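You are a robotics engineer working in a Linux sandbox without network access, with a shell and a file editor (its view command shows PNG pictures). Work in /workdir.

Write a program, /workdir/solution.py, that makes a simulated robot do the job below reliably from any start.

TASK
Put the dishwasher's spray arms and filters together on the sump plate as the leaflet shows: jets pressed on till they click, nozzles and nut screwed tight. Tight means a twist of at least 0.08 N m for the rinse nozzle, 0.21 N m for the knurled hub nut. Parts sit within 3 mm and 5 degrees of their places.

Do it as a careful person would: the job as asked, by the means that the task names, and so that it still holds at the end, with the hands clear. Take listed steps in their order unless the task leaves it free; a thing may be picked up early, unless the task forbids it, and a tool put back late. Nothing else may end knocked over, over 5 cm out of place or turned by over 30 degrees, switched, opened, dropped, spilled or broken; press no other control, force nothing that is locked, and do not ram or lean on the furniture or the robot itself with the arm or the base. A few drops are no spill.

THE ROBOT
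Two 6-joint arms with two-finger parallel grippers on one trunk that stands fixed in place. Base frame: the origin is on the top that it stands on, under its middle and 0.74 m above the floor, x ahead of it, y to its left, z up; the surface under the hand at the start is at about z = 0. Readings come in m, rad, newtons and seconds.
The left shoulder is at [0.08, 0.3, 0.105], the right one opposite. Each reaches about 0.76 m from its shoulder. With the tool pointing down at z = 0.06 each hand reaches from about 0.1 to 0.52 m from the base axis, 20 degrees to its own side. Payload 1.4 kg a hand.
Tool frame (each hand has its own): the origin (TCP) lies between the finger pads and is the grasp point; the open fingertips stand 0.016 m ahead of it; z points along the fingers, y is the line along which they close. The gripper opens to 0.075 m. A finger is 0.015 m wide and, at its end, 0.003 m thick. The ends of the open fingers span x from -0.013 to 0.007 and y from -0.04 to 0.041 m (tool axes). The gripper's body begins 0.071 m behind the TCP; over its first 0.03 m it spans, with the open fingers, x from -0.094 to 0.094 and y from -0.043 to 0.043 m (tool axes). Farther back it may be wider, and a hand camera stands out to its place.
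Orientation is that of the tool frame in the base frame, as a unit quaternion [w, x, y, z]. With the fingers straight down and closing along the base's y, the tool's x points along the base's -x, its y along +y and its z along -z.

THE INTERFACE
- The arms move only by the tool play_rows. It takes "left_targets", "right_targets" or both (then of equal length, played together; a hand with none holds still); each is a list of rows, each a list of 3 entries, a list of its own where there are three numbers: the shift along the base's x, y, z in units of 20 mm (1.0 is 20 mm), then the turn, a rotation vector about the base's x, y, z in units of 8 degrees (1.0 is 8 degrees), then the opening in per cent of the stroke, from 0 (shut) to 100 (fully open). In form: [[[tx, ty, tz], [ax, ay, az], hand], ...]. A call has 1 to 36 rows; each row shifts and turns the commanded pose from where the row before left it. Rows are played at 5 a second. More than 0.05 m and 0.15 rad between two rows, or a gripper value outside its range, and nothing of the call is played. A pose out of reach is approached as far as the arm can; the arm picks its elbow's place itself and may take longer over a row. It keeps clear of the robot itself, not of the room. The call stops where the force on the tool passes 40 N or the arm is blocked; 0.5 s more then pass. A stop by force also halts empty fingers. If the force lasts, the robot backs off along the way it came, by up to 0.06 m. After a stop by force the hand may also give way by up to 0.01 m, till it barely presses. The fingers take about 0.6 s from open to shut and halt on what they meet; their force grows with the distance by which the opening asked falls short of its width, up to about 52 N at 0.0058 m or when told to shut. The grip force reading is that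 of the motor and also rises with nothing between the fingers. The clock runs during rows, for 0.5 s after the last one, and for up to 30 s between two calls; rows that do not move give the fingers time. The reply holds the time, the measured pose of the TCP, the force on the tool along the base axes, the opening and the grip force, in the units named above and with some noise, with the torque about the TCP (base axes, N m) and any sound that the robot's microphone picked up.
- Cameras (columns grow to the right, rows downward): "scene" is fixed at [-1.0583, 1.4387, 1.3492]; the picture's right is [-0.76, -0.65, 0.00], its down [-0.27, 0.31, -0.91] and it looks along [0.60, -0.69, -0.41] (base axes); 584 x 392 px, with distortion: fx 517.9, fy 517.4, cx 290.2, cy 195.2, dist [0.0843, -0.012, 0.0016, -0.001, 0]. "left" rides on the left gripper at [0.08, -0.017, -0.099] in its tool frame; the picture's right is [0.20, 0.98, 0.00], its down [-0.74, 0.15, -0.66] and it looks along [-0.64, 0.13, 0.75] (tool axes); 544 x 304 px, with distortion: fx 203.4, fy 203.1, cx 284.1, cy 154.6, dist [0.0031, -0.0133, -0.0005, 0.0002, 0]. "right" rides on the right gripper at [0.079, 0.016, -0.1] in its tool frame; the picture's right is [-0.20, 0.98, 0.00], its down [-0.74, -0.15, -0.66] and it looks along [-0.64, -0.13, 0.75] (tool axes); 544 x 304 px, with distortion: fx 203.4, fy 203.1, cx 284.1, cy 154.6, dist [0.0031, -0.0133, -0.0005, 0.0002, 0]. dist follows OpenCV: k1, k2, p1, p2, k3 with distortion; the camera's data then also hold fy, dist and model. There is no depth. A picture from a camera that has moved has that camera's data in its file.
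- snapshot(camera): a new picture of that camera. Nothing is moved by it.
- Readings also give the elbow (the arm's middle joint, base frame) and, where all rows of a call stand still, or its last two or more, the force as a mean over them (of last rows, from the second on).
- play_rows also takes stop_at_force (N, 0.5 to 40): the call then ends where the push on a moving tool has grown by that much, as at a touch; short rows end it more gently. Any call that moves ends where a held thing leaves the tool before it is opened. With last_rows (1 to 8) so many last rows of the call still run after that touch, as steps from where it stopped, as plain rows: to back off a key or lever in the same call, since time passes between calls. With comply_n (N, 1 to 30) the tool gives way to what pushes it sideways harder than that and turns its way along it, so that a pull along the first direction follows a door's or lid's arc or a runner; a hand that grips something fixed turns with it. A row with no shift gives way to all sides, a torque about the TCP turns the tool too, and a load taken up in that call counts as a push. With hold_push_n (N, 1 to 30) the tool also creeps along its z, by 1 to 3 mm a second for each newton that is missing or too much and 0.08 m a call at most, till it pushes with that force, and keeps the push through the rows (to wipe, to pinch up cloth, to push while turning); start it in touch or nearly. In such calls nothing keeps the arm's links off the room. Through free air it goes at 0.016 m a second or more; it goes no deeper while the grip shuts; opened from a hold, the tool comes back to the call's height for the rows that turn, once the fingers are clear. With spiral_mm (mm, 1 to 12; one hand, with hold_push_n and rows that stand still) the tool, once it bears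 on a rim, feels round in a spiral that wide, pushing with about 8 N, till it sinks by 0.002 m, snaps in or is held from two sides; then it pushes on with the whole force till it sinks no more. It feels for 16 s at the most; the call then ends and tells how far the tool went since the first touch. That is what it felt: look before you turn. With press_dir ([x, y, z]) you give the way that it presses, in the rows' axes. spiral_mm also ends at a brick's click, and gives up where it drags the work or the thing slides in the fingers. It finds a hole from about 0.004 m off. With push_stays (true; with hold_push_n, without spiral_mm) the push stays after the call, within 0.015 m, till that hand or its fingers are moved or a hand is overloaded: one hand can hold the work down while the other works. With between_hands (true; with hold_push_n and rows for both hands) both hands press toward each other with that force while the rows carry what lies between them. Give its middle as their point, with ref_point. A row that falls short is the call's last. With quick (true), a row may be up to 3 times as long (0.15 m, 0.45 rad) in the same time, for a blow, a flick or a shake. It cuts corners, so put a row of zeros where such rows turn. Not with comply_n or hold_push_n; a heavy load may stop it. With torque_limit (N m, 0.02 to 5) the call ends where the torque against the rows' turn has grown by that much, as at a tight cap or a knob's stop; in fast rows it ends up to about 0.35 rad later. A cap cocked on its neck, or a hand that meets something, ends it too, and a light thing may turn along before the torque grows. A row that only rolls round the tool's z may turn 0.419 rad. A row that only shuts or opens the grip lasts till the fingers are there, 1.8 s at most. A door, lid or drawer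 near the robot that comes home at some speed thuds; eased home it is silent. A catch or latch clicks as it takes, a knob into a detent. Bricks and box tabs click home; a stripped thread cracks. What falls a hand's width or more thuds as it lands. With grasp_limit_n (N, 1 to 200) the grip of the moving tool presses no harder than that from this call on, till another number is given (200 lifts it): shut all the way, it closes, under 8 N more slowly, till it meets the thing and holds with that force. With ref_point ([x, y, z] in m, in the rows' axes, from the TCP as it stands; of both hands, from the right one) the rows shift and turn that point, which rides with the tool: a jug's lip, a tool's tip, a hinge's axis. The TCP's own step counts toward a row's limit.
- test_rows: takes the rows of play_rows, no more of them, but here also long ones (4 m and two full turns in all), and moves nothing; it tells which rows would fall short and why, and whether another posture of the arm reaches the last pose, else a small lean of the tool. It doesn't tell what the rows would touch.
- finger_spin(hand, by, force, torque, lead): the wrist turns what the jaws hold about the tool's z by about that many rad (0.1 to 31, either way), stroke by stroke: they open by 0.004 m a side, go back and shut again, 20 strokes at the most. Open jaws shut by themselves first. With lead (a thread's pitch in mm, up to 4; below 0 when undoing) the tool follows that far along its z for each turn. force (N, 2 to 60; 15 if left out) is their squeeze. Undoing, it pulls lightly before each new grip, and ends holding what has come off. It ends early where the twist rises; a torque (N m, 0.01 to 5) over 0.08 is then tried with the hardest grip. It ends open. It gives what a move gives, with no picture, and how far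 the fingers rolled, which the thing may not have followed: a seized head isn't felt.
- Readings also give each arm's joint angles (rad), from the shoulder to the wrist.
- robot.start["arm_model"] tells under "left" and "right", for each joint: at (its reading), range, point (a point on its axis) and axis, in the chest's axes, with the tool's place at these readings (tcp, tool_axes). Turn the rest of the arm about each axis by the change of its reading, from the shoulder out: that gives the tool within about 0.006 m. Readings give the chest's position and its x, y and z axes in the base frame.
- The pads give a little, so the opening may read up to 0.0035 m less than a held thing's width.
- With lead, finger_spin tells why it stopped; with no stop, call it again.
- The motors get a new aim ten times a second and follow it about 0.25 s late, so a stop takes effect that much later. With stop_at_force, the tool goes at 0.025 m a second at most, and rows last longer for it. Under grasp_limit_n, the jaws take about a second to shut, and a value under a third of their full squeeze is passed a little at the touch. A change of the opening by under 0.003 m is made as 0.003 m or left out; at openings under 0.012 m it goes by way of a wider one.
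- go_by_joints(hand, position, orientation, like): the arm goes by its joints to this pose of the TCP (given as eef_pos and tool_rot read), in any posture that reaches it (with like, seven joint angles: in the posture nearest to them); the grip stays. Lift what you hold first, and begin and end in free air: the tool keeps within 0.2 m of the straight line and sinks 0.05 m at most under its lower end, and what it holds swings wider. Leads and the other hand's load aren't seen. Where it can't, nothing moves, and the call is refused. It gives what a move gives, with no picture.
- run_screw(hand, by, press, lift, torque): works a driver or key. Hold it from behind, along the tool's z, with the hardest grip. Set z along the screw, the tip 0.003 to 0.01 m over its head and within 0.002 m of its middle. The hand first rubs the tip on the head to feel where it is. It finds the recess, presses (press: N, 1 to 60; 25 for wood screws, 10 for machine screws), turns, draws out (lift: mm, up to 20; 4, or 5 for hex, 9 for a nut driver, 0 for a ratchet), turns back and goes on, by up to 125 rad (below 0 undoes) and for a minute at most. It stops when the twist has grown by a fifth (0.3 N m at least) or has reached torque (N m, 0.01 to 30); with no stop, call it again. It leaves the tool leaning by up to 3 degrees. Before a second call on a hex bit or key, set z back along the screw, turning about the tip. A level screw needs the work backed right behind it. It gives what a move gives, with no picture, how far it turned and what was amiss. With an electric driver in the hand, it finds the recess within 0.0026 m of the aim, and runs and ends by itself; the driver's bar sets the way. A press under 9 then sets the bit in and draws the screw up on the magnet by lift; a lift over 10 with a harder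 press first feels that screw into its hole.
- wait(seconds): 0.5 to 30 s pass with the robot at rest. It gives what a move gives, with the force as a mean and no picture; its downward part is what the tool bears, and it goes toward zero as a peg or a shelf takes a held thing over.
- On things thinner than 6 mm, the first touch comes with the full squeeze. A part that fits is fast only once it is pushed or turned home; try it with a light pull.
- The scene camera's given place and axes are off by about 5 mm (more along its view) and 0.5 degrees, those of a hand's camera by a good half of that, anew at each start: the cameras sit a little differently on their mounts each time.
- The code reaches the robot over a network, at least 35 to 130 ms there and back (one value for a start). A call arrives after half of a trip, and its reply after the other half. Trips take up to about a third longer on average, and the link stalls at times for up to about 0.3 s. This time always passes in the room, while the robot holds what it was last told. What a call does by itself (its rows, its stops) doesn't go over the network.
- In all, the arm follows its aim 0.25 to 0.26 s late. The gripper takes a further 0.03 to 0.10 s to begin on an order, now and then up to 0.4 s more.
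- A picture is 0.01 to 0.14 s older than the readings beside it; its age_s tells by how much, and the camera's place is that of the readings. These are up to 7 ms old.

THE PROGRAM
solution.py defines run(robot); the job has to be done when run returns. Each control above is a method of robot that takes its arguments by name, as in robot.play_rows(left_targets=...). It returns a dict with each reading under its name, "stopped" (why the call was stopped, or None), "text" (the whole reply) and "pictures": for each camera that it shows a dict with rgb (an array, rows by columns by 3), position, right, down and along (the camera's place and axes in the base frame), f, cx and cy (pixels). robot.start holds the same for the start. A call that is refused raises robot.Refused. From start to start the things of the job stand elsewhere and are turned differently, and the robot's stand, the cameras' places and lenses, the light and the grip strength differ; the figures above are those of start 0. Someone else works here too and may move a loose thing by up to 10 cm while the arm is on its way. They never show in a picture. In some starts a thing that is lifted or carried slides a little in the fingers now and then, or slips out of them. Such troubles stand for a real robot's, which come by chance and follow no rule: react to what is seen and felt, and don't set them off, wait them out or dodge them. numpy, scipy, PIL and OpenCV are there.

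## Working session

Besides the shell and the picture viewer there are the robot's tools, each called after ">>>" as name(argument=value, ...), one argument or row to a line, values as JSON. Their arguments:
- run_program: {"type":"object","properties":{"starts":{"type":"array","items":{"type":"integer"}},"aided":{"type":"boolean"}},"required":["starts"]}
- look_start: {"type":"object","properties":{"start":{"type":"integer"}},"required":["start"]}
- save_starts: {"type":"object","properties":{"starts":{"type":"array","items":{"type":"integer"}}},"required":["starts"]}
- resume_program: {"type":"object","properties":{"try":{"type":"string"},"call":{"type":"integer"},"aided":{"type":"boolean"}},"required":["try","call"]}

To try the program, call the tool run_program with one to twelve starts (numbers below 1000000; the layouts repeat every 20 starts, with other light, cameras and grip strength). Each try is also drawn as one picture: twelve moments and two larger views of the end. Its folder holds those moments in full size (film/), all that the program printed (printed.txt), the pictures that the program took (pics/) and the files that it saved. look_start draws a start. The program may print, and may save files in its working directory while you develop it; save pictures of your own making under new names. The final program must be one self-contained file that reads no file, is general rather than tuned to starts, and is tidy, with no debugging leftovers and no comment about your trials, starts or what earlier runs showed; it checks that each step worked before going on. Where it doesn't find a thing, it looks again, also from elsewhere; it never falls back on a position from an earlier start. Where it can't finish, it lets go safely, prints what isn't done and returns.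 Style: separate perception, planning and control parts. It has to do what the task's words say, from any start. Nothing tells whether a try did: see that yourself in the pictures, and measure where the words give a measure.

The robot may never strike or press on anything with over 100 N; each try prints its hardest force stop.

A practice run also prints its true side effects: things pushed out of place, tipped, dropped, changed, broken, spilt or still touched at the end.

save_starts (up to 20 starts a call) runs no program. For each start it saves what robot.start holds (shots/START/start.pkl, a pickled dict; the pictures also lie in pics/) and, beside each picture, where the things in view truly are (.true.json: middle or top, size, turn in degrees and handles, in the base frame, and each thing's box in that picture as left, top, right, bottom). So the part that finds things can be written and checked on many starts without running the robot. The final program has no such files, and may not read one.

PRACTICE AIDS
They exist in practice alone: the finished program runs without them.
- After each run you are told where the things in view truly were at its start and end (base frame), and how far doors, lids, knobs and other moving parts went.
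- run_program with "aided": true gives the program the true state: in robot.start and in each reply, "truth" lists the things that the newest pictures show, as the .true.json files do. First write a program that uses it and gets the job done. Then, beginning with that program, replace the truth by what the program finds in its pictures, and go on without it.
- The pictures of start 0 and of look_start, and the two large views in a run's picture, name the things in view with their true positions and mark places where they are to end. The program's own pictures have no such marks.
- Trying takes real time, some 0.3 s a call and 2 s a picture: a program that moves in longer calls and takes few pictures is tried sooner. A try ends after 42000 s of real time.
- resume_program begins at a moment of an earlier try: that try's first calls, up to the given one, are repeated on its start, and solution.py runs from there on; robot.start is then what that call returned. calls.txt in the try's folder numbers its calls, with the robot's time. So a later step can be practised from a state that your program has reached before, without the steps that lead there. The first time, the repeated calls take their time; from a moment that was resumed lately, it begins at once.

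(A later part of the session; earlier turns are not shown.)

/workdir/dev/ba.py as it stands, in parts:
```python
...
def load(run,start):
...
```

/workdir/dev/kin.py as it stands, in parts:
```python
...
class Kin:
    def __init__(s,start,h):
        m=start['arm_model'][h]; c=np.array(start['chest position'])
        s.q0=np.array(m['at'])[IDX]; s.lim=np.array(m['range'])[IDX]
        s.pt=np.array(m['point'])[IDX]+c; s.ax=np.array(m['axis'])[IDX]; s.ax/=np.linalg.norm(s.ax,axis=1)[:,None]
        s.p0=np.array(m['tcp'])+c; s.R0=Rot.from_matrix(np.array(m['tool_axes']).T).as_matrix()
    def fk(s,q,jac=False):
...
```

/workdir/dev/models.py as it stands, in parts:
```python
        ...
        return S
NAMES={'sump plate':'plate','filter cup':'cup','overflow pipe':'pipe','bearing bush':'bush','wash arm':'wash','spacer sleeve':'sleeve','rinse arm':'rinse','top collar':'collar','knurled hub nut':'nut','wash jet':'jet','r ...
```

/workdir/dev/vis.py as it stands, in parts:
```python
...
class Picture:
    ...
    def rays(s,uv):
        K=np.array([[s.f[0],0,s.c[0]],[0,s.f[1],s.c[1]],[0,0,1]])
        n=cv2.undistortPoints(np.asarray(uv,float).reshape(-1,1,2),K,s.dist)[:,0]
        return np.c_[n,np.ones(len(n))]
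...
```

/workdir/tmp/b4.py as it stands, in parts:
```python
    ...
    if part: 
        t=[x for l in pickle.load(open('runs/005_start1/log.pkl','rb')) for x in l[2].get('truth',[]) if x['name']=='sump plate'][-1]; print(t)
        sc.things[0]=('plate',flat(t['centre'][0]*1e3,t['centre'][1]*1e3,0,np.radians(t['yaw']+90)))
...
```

```bash
mkdir -p /workdir/src && cd /workdir/src && cat > 10_geometry.py <<'E'
"""Assembles a dishwasher's spray arms and filters on the sump plate.

Perception  fits the outlines of the known parts to the hand cameras' pictures and so keeps one
            estimate of where every part, and each hand, truly is.
Planning    chooses hands, grasps and paths that can be reached and touch nothing.
Control     moves the soft arms precisely in spite of their friction.
The job     follows the leaflet's steps and checks each one before it goes on.

Lengths are in millimetres and angles in radians, except at the robot's own interface.
"""
import cv2
import numpy as np
from scipy.spatial import ConvexHull
from scipy.spatial.transform import Rotation

DEG = np.pi / 180
UP = np.array([0., 0., 1.])


# ======================================================================== geometry

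def rotation(vector):
    return cv2.Rodrigues(np.asarray(vector, float))[0]


def rotation_vector(matrix):
    return Rotation.from_matrix(matrix).as_rotvec()


def pose(matrix=np.eye(3), place=(0, 0, 0)):
    result = np.eye(4)
    result[:3, :3], result[:3, 3] = matrix, place
    return result


def upright(x=0., y=0., z=0., yaw=0.):
    return pose(rotation([0, 0, yaw]), (x, y, z))


def inverse(t):
    return pose(t[:3, :3].T, -t[:3, :3].T @ t[:3, 3])


def transform(t, points):
    return np.asarray(points, float) @ t[:3, :3].T + t[:3, 3]


def twist(vector):
    """The pose given by a shift and a rotation vector."""
    return pose(rotation(vector[3:]), vector[:3])


def untwist(t):
    return np.r_[t[:3, 3], rotation_vector(t[:3, :3])]


def adjoint(t):
    """Carries a small twist from the frame t into the frame that t is given in."""
    result = np.zeros((6, 6))
    result[:3, :3] = result[3:, 3:] = t[:3, :3]
    result[:3, 3:] = np.cross(t[:3, 3], t[:3, :3].T).T
    return result


def yaw_of(t):
    return np.arctan2(t[1, 0], t[0, 0])


def tilt_of(t):
    return np.arccos(np.clip(t[2, 2], -1, 1))


def wrap(angle, period=2 * np.pi):
    return (angle + period / 2) % period - period / 2


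def length(vector):
    return np.linalg.norm(vector, axis=-1)
E
cat > 20_shapes.py <<'E'


# ======================================================================== shapes of the parts and the hand
# An edge is sampled in rows of six numbers: a point, and the stretch of edge that it stands for.

NO_EDGES = np.zeros((0, 6))


def line_edge(start, end, spacing=2.5):
    start, end = np.asarray(start, float), np.asarray(end, float)
    count = int(np.ceil(length(end - start) / spacing))
    share = (np.arange(count)[:, None] + .5) / count
    return np.hstack([start + (end - start) * share, np.tile((end - start) / count, (count, 1))])


def circle_edge(centre, z, radius):
    count = int(8 + 1.8 * radius)
    angle = (np.arange(count) + .5) * 2 * np.pi / count
    c, s, arc = np.cos(angle), np.sin(angle), 2 * np.pi * radius / count
    return np.c_[centre[0] + radius * c, centre[1] + radius * s, np.full(count, z), -s * arc, c * arc, 0 * c]


def polygon_edge(corners, z, spacing=4., closed=True):
    pairs = zip(corners, np.roll(corners, -1, axis=0)[:None if closed else -1])
    return np.vstack([line_edge([*a, z], [*b, z], spacing) for a, b in pairs])


def rounded_rectangle(half_x, half_y, radius):
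    angles = (np.arange(4)[:, None] + np.linspace(0, 1, 4)) * np.pi / 2
    centres = np.array([[1, 1], [-1, 1], [-1, -1], [1, -1]]) * [half_x - radius, half_y - radius]
    return (centres[:, None] + radius * np.stack([np.cos(angles), np.sin(angles)], -1)).reshape(-1, 2)


class Round:
    """An upright cylinder or cone, perhaps bored through. `shows` names the edges that can be seen."""

    def __init__(self, bottom, top, radius, top_radius=None, bore=0., at=(0, 0), shows='top foot sides bore'):
        self.bottom, self.top, self.radius, self.bore = bottom, top, radius, bore
        self.top_radius = radius if top_radius is None else top_radius
        self.slope = (self.top_radius - radius) / (top - bottom)
        self.at, self.shows_sides = np.array(at, float), 'sides' in shows
        circles = {'top': (top, self.top_radius), 'foot': (bottom, radius), 'bore': (top, bore)}
        self.rims = np.vstack([NO_EDGES] + [circle_edge(at, z, r) for name, (z, r) in circles.items()
                                            if name in shows and r])

    def edges(self, eye):
        away = eye[:2] - self.at
        cosine = (self.radius + self.slope * (eye[2] - self.bottom)) / max(length(away), 1e-6)
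        if not self.shows_sides or abs(cosine) >= 1:
            return self.rims
        angles = np.arctan2(away[1], away[0]) + np.array([1, -1]) * np.arccos(cosine)
        return np.vstack([self.rims] + [
            line_edge([*self.at + self.radius * way, self.bottom], [*self.at + self.top_radius * way, self.top])
            for way in np.c_[np.cos(angles), np.sin(angles)]])

    def _crossing(self, eye, rays, radius, slope):
        """Where the rays enter and leave an endless cone, in shares of their length."""
        away, width, growth = eye[:2] - self.at, radius + slope * (eye[2] - self.bottom), slope * rays[:, 2]
        a = rays[:, 0] ** 2 + rays[:, 1] ** 2 - growth ** 2 + 1e-9
        b = rays[:, :2] @ away - width * growth
        square = b * b - a * (away @ away - width ** 2)
        root = np.sqrt(np.maximum(square, 0))
        first, second = (-b - root) / a, (-b + root) / a
        enter = np.where((a > 0) | (growth > 0), first, -np.inf)
        leave = np.where((a > 0) | (growth <= 0), second, np.inf)
        return np.where(square > 0, enter, np.inf), leave

    def hides(self, eye, rays, skin=0.25):
        ends = (np.array([[self.bottom + skin / 5], [self.top - skin / 5]]) - eye[2]) / (rays[:, 2] + 1e-9)
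        enter, leave = self._crossing(eye, rays, self.radius - skin, self.slope)
        enter, leave = np.maximum(enter, ends.min(0)).clip(0), np.minimum(leave, ends.max(0)).clip(None, 1)
        hidden = leave > enter
        if self.bore:
            bore_enter, bore_leave = self._crossing(eye, rays, self.bore + skin, 0)
            hidden &= (bore_enter > enter) | (bore_leave < leave)
        return hidden

    def distance(self, points):
        z, out = points[..., 2], length(points[..., :2] - self.at)
        side = out - self.radius - self.slope * (z.clip(self.bottom, self.top) - self.bottom)
        if self.bore:
            side = np.maximum(side, self.bore - out)
        return np.maximum(side, np.maximum(self.bottom - z, z - self.top))


class Block:
    """The convex solid around some corners, with those of its edges that can be seen."""

    def __init__(self, corners, *edges):
        self.corners = np.array(corners, float)
        planes = np.unique(np.round(ConvexHull(self.corners).equations, 5), axis=0)
        self.normals, self.offsets = planes[:, :3], planes[:, 3]
        self.lines = np.vstack([NO_EDGES, *edges])

    @classmethod
    def prism(cls, polygon, bottom, top, *edges):
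        return cls([(x, y, z) for x, y in polygon for z in (bottom, top)], *edges)

    def edges(self, eye):
        return self.lines

    def hides(self, eye, rays, skin=0.1):
        towards = rays @ self.normals.T + 1e-9
        share = -(self.offsets + skin + self.normals @ eye) / towards
        enter, leave = np.where(towards < 0, share, 0).max(1), np.where(towards > 0, share, 1).min(1)
        return leave.clip(None, 1) > enter.clip(0)

    def distance(self, points):
        return (points @ self.normals.T + self.offsets).max(-1)


class Shape:
    """A kind of thing. Its origin is the middle of its underside; a long thing lies along x."""

    def __init__(self, name, colour, solids, patch, period=0.):
        self.name, self.colour, self.solids = name, colour, solids
        self.patch = np.array(patch, float)     # points that show its colour
        self.period = period                    # the turn after which it looks the same; 0 if it is round
        points = self.edges(np.array([1e3, 0, 0]))[:, :3]
        self.reach, self.height = length(points[:, :2]).max(), points[:, 2].max()

    def edges(self, eye):
        return np.vstack([solid.edges(eye) for solid in self.solids])

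    def hides(self, eye, rays, **skin):
        return np.any([solid.hides(eye, rays, **skin) for solid in self.solids], axis=0)

    def distance(self, points):
        return np.min([solid.distance(points) for solid in self.solids], axis=0)


def ring_points(radius, z):
    return circle_edge((0, 0), z, radius)[::3, :3]


def ring_shape(name, colour, radius, bore, height):
    return Shape(name, colour, [Round(.4, height - .4, radius, bore=bore)], ring_points((radius + bore) / 2, height))


def spray_arm_shape(name, colour, hub, bore, height, reach, widths, studs, stud_radius, stud_top):
    solids = [Round(.4, height, hub, bore=bore)]
    root = np.sqrt(hub ** 2 - widths[0] ** 2)
    for side in (1, -1):
        blade = side * np.array([(root, -widths[0]), (reach, -widths[1]), (reach, widths[1]), (root, widths[0])])
        solids.append(Block.prism(blade, .4, height, *(polygon_edge(blade, z, closed=False) for z in (.4, height))))
        solids += [Round(height, stud_top, stud_radius, at=(side * x, 0), shows='top sides') for x in studs]
    patch = [(side * x, 0, height / 2) for side in (1, -1) for x in np.linspace(hub + 5, reach - 8, 8)]
    return Shape(name, colour, solids, patch, np.pi)


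def plate_shape():
    outline = rounded_rectangle(84, 159.7, 10)
    solids = [Block.prism(outline, 0, PLATE_FLOOR, polygon_edge(outline, .4, 5), polygon_edge(outline, 10.7, 5)),
              Round(PLATE_FLOOR, 26.1, 15.2, bore=12.5, at=SOCKET),
              Round(PLATE_FLOOR, 13.1, 25.4, shows='foot sides'), Round(13.1, 23.7, 25.4, 17, shows='sides'),
              Round(23.7, BOSS_TOP, 17, shows='top sides'), Round(BOSS_TOP, SHAFT_TOP, 6.9),
              Round(SHAFT_TOP, SPINDLE_TOP, 3.9, shows='top sides')]
    for seat in SEATS:
        solids += [Round(PLATE_FLOOR, 19.4, 25.6, bore=23.3, at=seat, shows='foot sides bore'),
                   Round(0, PLATE_FLOOR + .3, 19.8, at=seat, shows='top')]
    return Shape('sump plate', 'grey', solids, rounded_rectangle(70, 145, 40) @ np.eye(2, 3) + 8 * UP, 2 * np.pi)


def tray_shape():
    outline = rounded_rectangle(113.3, 145.7, 12)[::-1, ::-1]
    solids = [Block.prism(outline, 0, TRAY_FLOOR - .1, polygon_edge(outline, .4, 6), polygon_edge(outline, 9.5, 6))]
    return Shape('tray', 'grey', solids, rounded_rectangle(130, 98, 60) @ np.eye(2, 3) + 4 * UP, np.pi)


def nozzle_shape():
    corners = 9.75 * np.array([(np.cos(a), np.sin(a)) for a in np.arange(6) * np.pi / 3])
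    edges = [polygon_edge(corners, z, 2) for z in (.4, 11)] + [line_edge([*c, .4], [*c, 11]) for c in corners]
    solids = [Block.prism(corners, .4, 11, *edges), Round(11, 16.9, 8.4, 3.5, shows='top sides')]
    return Shape('rinse nozzle', 'yellow', solids, ring_points(6, 8), np.pi / 3)


TRAY_FLOOR, PLATE_FLOOR, BOSS_TOP, SHAFT_TOP, SPINDLE_TOP = 4., 6.6, 52., 121., 139.
SEATS, SOCKET = ((-33.6, 71.4), (-33.6, -71.4)), (58.1, -132.6)
JET_STUDS, NOZZLE_STUDS = (45., 78., 111.), (57., 106.4)

PLATE, TRAY, NOZZLE = plate_shape(), tray_shape(), nozzle_shape()
BUSH = ring_shape('bearing bush', 'grey', 15.9, 7.3, 12)
SLEEVE = ring_shape('spacer sleeve', 'dark', 12.6, 7.9, 24)
COLLAR = ring_shape('top collar', 'green', 13.8, 4.4, 8)
NUT = ring_shape('knurled hub nut', 'dark', 15.5, 4.1, 16)
PIPE = Shape('overflow pipe', 'dark', [Round(.4, 92.8, 11.6, bore=8.6)], [z * UP for z in range(10, 85, 8)])
JET = Shape('wash jet', 'yellow', [Round(.4, 12.6, 7.9), Round(12.6, 17, 7.9, 3.5, bore=1.5, shows='sides bore')],
            ring_points(5, 8))
CUP = Shape('filter cup', 'grey', [Round(.4, 26, 21.9, bore=21.1, shows='top foot sides'), Round(0, 1, 21, shows=''),
                                   Round(32, 41.2, 7.6)], ring_points(16, 15))
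WASH_ARM = spray_arm_shape('wash arm', 'blue', 19.8, 7.5, 16.8, 124.1, (15.3, 10.5), JET_STUDS, 3.7, 24)
RINSE_ARM = spray_arm_shape('rinse arm', 'grey', 14.5, 8, 13.7, 116.6, (6.3, 6.3), NOZZLE_STUDS, 2.4, 21)

FINGERTIP = 14.     # how far the fingers reach beyond the tool's origin


def hand_shape(side, gap):
    """Both fingers and the gripper's body in the tool frame, with the edges that its own camera sees."""
    solids = []
    for near in (True, False):
        shoulder = (24.8, -54.8) if near else (22.7, -49.5)
        mirror = np.array([1, 1 if near == (side == 'right') else -1, 1])
        root, knee, waist, tip, tip_in, tip_back, waist_in, waist_back, root_back, *rest = mirror * (np.array([
            (7, shoulder[0], -68), (7, *shoulder), (7, 7.26, -12.7), (7, 2.52, FINGERTIP), (7, -.22, FINGERTIP),
            (-6.3, -.22, FINGERTIP), (6.1, 1, -12.7), (-29.4, 1.05, -12.7), (-77.1, 3.68, -68),
            (-6.3, 2.3, FINGERTIP), (-29.4, 6, -12.7), (-77.1, 23, -68), (6, 2.5, -68)]) + [0, gap / 2, 0])
        seen = [line_edge(a + (b - a) * .08, a + (b - a) * share) for a, b, share in
                ((knee, waist, .92), (waist, tip, .92), (tip, tip_in, .92), (tip_in, tip_back, .92),
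                 (tip_back, root_back, .56))]
        solids += [Block([waist, tip, tip_in, tip_back, waist_in, waist_back, *rest[:2]], *seen),
                   Block([root, knee, waist, waist_in, waist_back, root_back, *rest[1:]])]
    half = max(54, gap / 2 + 26)
    solids.append(Block.prism([(-94, -half), (7.5, -half), (7.5, half), (-94, half)], -130, -66))
    return Shape('hand', 'dark', solids, [])
E
cat > 30_picture.py <<'E'


# ======================================================================== perception: one picture

class Picture:
    """A hand camera's picture: its lens, its edges and its colours."""

    DIRECTIONS = 12
    BLURS = (1., 2.2, 5.)

    def __init__(self, data):
        self.rgb = data['rgb'].astype(np.float32)
        self.size = np.array(self.rgb.shape[1::-1])
        self.focus, self.centre = np.array([data['f'], data['fy']]), np.array([data['cx'], data['cy']])
        self.distortion = data['dist']
        axes = np.array([data['right'], data['down'], data['along']]).T
        self.read_pose = pose(Rotation.from_matrix(axes).as_matrix(), 1000 * np.array(data['position']))
        self.smooth = cv2.GaussianBlur(self.rgb, (0, 0), .5)
        self.maps = {}

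    def project(self, points):
        """The pixels of points in the camera's frame."""
        depth = np.maximum(points[..., 2], 1.)
        x, y = points[..., 0] / depth, points[..., 1] / depth
        k1, k2, p1, p2, k3 = self.distortion
        r = np.minimum(x * x + y * y, 3.)
        gain = 1 + r * (k1 + r * (k2 + r * k3)) + 2 * p1 * y + 2 * p2 * x
        return np.stack([x * gain + p2 * r, y * gain + p1 * r], -1) * self.focus + self.centre

    def contains(self, pixels, border=4):
        return np.all((pixels > border) & (pixels < self.size - 1 - border), axis=-1)

    def _indices(self, pixels):
        columns, rows = np.moveaxis((pixels + .5).astype(np.int32), -1, 0)
        return rows.clip(0, self.size[1] - 1), columns.clip(0, self.size[0] - 1)

    def _thin_edges(self):
        """For each direction, a map of the edges whose normal lies that way."""
        image = cv2.GaussianBlur(np.sqrt(self.rgb + 8), (0, 0), .8)
        dx, dy = cv2.Sobel(image, -1, 1, 0), cv2.Sobel(image, -1, 0, 1)
        xx, yy, xy = (dx * dx).sum(2), (dy * dy).sum(2), (dx * dy).sum(2)
        strength, angle = np.sqrt(np.hypot(xx - yy, 2 * xy)), np.arctan2(2 * xy, xx - yy) / 2
        rows, columns = np.indices(strength.shape, np.float32)
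        beside = [cv2.remap(strength, columns + k * np.cos(angle), rows + k * np.sin(angle), cv2.INTER_LINEAR)
                  for k in (1, -1)]
        grain = np.percentile(strength, 30)
        ridge = (strength >= np.maximum(*beside)) * ((strength - 2.5 * grain) / (2 + 2 * grain)).clip(0, 1)
        return [(ridge * np.cos(angle - k * np.pi / self.DIRECTIONS) ** 12).astype(np.float32)
                for k in range(self.DIRECTIONS)]

    def support(self, pixels, normals, level):
        """How well, from about 0 to 1, the picture has edges at these pixels; a higher level is more lenient."""
        if 'thin' not in self.maps:
            self.maps['thin'] = self._thin_edges()
        if level not in self.maps:
            blur = self.BLURS[level]
            self.maps[level] = np.array([
                np.minimum(2.5 * blur ** 1.15 * cv2.GaussianBlur(edges, (0, 0), blur), 1)
                - 2 * cv2.blur(edges, (31, 31)) for edges in self.maps['thin']])
        direction = np.rint(np.arctan2(normals[..., 1], normals[..., 0]) * self.DIRECTIONS / np.pi).astype(int)
        return self.maps[level][(direction % self.DIRECTIONS, *self._indices(pixels))] * self.contains(pixels, 1)

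    def has_colour(self, pixels, colour):
        if colour not in self.maps:
            red, green, blue = np.moveaxis(cv2.GaussianBlur(self.rgb, (0, 0), 1) + 4, 2, 0)
            high, low = np.max([red, green, blue], 0), np.min([red, green, blue], 0)
            grey = high - low < .22 * high + 6
            self.maps.update(
                yellow=(blue < .48 * green) & (green < red), green=(green > 1.25 * red) & (green > 1.1 * blue),
                blue=(blue > 1.5 * red) & (blue > 1.15 * green), grey=grey,
                dark=(high - low < .3 * high + 8) & (high < .75 * cv2.medianBlur(high.clip(0, 255).astype('u1'), 71)))
        return self.maps[colour][self._indices(pixels)]

    def nearest_edges(self, pixels, normals, reach):
        """The offset along each normal of the best edge within reach, to a fraction of a pixel, and its strength."""
        offsets = np.arange(-np.ceil(2 * reach) - 2, np.ceil(2 * reach) + 3) / 2
        along, colours = normals[:, ::-1] * [1, -1], 0
        for shift in (-.8, 0, .8):
            grid = (pixels + shift * along)[:, None] + offsets[:, None] * normals[:, None]
            colours += cv2.remap(self.smooth, grid.astype(np.float32), None, cv2.INTER_CUBIC,
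                                 borderMode=cv2.BORDER_REPLICATE) / 3
        slope = np.sqrt(((colours[:, 2:] - colours[:, :-2]) ** 2).mean(2))
        before, peak, after = slope[:, :-2], slope[:, 1:-1], slope[:, 2:]
        places = offsets[2:-2] + .25 * (before - after) / np.minimum(before - 2 * peak + after, -1e-6)
        peak = peak * ((peak >= before) & (peak > after))
        best = np.arange(len(pixels)), np.argmax(peak * np.exp(-.5 * (places / (.6 * reach)) ** 2), axis=1)
        return places[best] * (peak[best] > 0), peak[best]
E
cat > 15_kinematics.py <<'E'


class Kinematics:
    """One arm's six joints. Every method takes one posture or pose, or an array of them."""

    def __init__(self, start, side):
        model, chest = start['arm_model'][side], np.array(start['chest position'])
        self.joints = [i for i, axis in enumerate(model['axis']) if any(axis)]
        self.home, self.limits, points, axes = (np.array(model[key])[self.joints]
                                                for key in ('at', 'range', 'point', 'axis'))
        self.points, self.axes = 1000 * (points + chest), axes / length(axes)[:, None]
        self.base = self.points[0]
        self.home_tool = pose(Rotation.from_matrix(np.transpose(model['tool_axes'])).as_matrix(),
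                              1000 * (model['tcp'] + chest))
        self.screws = np.zeros((6, 4, 4))
        self.screws[:, :3, :3] = np.cross(np.eye(3), self.axes[:, None])
        self.screws[:, :3, 3] = np.cross(self.points, self.axes)

    def links(self, posture):
        """How each link has moved from its home place."""
        turn = (np.asarray(posture) - self.home)[..., None, None]
        moves = np.eye(4) + np.sin(turn) * self.screws + (1 - np.cos(turn)) * (self.screws @ self.screws)
        for i in range(1, 6):
            moves[..., i, :, :] = moves[..., i - 1, :, :] @ moves[..., i, :, :]
        return moves

    def tool(self, posture):
        return self.links(posture)[..., 5, :, :] @ self.home_tool

    def jacobian(self, posture, point):
        """The shift of a point on the tool, and the tool's turn, for each joint's turn."""
        links = self.links(posture)
        axes = (links[..., :3, :3] @ self.axes[..., None])[..., 0]
        points = (links[..., :3, :3] @ self.points[..., None])[..., 0] + links[..., :3, 3]
        shifts = np.cross(axes, np.asarray(point)[..., None, :] - points)
        return np.swapaxes(np.concatenate([shifts, axes], -1), -1, -2)

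    def solve(self, goal, posture=None):
        """The posture that brings the tool to the goal, and how far it keeps from the joints' limits."""
        if posture is None:
            outward = goal[..., :2, 3] - self.base[:2]
            heading = np.arctan2(outward[..., 1], outward[..., 0])
            posture = np.broadcast_to(self.home, (*heading.shape, 6)).copy()
            posture[..., 0] = heading * self.axes[0, 2]
            posture[..., 5] = wrap(heading - np.arctan2(-goal[..., 0, 1], goal[..., 1, 1]))
        for _ in range(25):
            tool = self.tool(posture)
            turn = rotation_vector((goal[..., :3, :3] @ np.swapaxes(tool[..., :3, :3], -1, -2)).reshape(-1, 3, 3))
            miss = np.concatenate([(goal - tool)[..., :3, 3] / 200, turn.reshape(*tool.shape[:-2], 3)], -1)
            if np.abs(miss).max() < 1e-5:
                break
            jacobian = self.jacobian(posture, tool[..., :3, 3]) / np.array([200, 200, 200, 1, 1, 1])[:, None]
            transposed = np.swapaxes(jacobian, -1, -2)
            step = np.linalg.solve(transposed @ jacobian + 1e-4 * np.eye(6), transposed @ miss[..., None])[..., 0]
            posture = posture + step / np.maximum(1, length(step) / .5)[..., None]
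        margin = np.minimum(posture - self.limits[:, 0], self.limits[:, 1] - posture).min(-1)
        return posture, np.where(np.abs(miss).max(-1) < 1e-3, margin, -1.)
E
cd /workdir; python3 - <<'E'
import pickle,json,numpy as np
for s in range(20):
    d=pickle.load(open(f'shots/{s}/start.pkl','rb')); m=d['arm_model']
    print(s,np.round(m['left']['axis'][0],2),np.round(m['right']['axis'][0],2),d['left_joint angles'],d['right_joint angles'],d['chest position'])
E
```

```text
0 [ 0.  0. -1.] [0. 0. 1.] [0.009, 0.447, 0.0, 1.271, 1.44, 1.564, 0.009] [0.007, 0.457, 0.0, 1.283, 1.429, 1.564, 0.009] [0.0, -0.0, 0.105]
1 [ 0.  0. -1.] [0. 0. 1.] [0.007, 0.442, 0.0, 1.314, 1.405, 1.566, 0.009] [0.009, 0.457, 0.0, 1.285, 1.429, 1.566, 0.007] [0.0, -0.0, 0.105]
2 [ 0.  0. -1.] [0. 0. 1.] [0.009, 0.442, 0.0, 1.311, 1.403, 1.566, 0.01] [0.007, 0.459, 0.0, 1.283, 1.431, 1.566, 0.016] [-0.0001, -0.0001, 0.105]
3 [ 0.  0. -1.] [0. 0. 1.] [0.009, 0.442, 0.0, 1.326, 1.393, 1.566, 0.009] [0.009, 0.456, 0.0, 1.285, 1.429, 1.566, 0.009] [0.0, -0.0001, 0.1052]
4 [ 0.  0. -1.] [0. 0. 1.] [0.007, 0.442, 0.0, 1.318, 1.403, 1.566, 0.009] [0.009, 0.459, 0.0, 1.281, 1.435, 1.564, 0.007] [-0.0, -0.0001, 0.105]
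5 [ 0.  0. -1.] [0. 0. 1.] [0.007, 0.442, 0.0, 1.299, 1.414, 1.567, 0.01] [0.009, 0.454, 0.0, 1.279, 1.442, 1.567, 0.009] [-0.0, -0.0, 0.1051]
6 [ 0.  0. -1.] [0. 0. 1.] [0.007, 0.44, 0.0, 1.36, 1.354, 1.564, 0.007] [0.007, 0.457, 0.0, 1.285, 1.429, 1.566, 0.007] [0.0001, 0.0, 0.1049]
7 [ 0.  0. -1.] [0. 0. 1.] [0.007, 0.442, 0.0, 1.311, 1.403, 1.564, 0.009] [0.009, 0.459, 0.0, 1.283, 1.428, 1.564, 0.009] [0.0001, -0.0001, 0.1051]
8 [ 0.  0. -1.] [0. 0. 1.] [0.009, 0.442, 0.0, 1.328, 1.395, 1.564, 0.009] [0.007, 0.457, 0.0, 1.283, 1.428, 1.564, 0.009] [-0.0, 0.0001, 0.1048]
9 [ 0.  0. -1.] [0. 0. 1.] [0.009, 0.443, 0.0, 1.3, 1.408, 1.566, 0.009] [0.009, 0.456, 0.0, 1.285, 1.431, 1.564, 0.009] [0.0001, -0.0001, 0.105]
10 [ 0.  0. -1.] [0. 0. 1.] [0.007, 0.445, 0.0, 1.281, 1.433, 1.566, 0.009] [0.007, 0.457, 0.0, 1.285, 1.428, 1.566, 0.01] [0.0002, -0.0001, 0.1051]
11 [ 0.  0. -1.] [0. 0. 1.] [0.009, 0.442, 0.0, 1.318, 1.395, 1.567, 0.009] [0.009, 0.459, 0.0, 1.281, 1.433, 1.564, 0.007] [-0.0002, 0.0002, 0.105]
12 [ 0.  0. -1.] [0. 0. 1.] [0.007, 0.443, 0.0, 1.302, 1.403, 1.576, 0.012] [0.007, 0.456, 0.0, 1.286, 1.424, 1.564, 0.009] [-0.0, 0.0, 0.1048]
13 [ 0.  0. -1.] [0. 0. 1.] [0.009, 0.44, 0.0, 1.328, 1.388, 1.564, 0.009] [0.007, 0.457, 0.0, 1.283, 1.426, 1.566, 0.009] [-0.0, -0.0, 0.1049]
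14 [ 0.  0. -1.] [0. 0. 1.] [0.009, 0.443, 0.0, 1.281, 1.433, 1.566, 0.009] [0.009, 0.457, 0.0, 1.283, 1.431, 1.566, 0.009] [0.0, -0.0, 0.105]
15 [ 0.  0. -1.] [0. 0. 1.] [0.009, 0.44, 0.0, 1.332, 1.379, 1.566, 0.009] [0.009, 0.456, 0.0, 1.288, 1.426, 1.566, 0.009] [0.0003, -0.0002, 0.1049]
16 [ 0.  0. -1.] [0. 0. 1.] [0.009, 0.442, 0.0, 1.325, 1.395, 1.566, 0.01] [0.009, 0.457, 0.0, 1.283, 1.429, 1.564, 0.009] [0.0, 0.0, 0.105]
17 [ 0.  0. -1.] [0. 0. 1.] [0.007, 0.442, 0.0, 1.325, 1.391, 1.564, 0.007] [-0.829, 0.073, 0.0, 1.77, 1.299, 1.581, -0.829] [0.0, -0.0002, 0.1049]
18 [ 0.  0. -1.] [0. 0. 1.] [0.007, 0.44, 0.0, 1.356, 1.361, 1.566, 0.009] [0.007, 0.447, 0.0, 1.286, 1.424, 1.566, 0.009] [-0.0, -0.0, 0.1049]
19 [ 0.  0. -1.] [0. 0. 1.] [0.007, 0.44, 0.0, 1.337, 1.379, 1.567, 0.009] [0.007, 0.457, 0.0, 1.283, 1.426, 1.564, 0.007] [-0.0001, 0.0001, 0.105]
```

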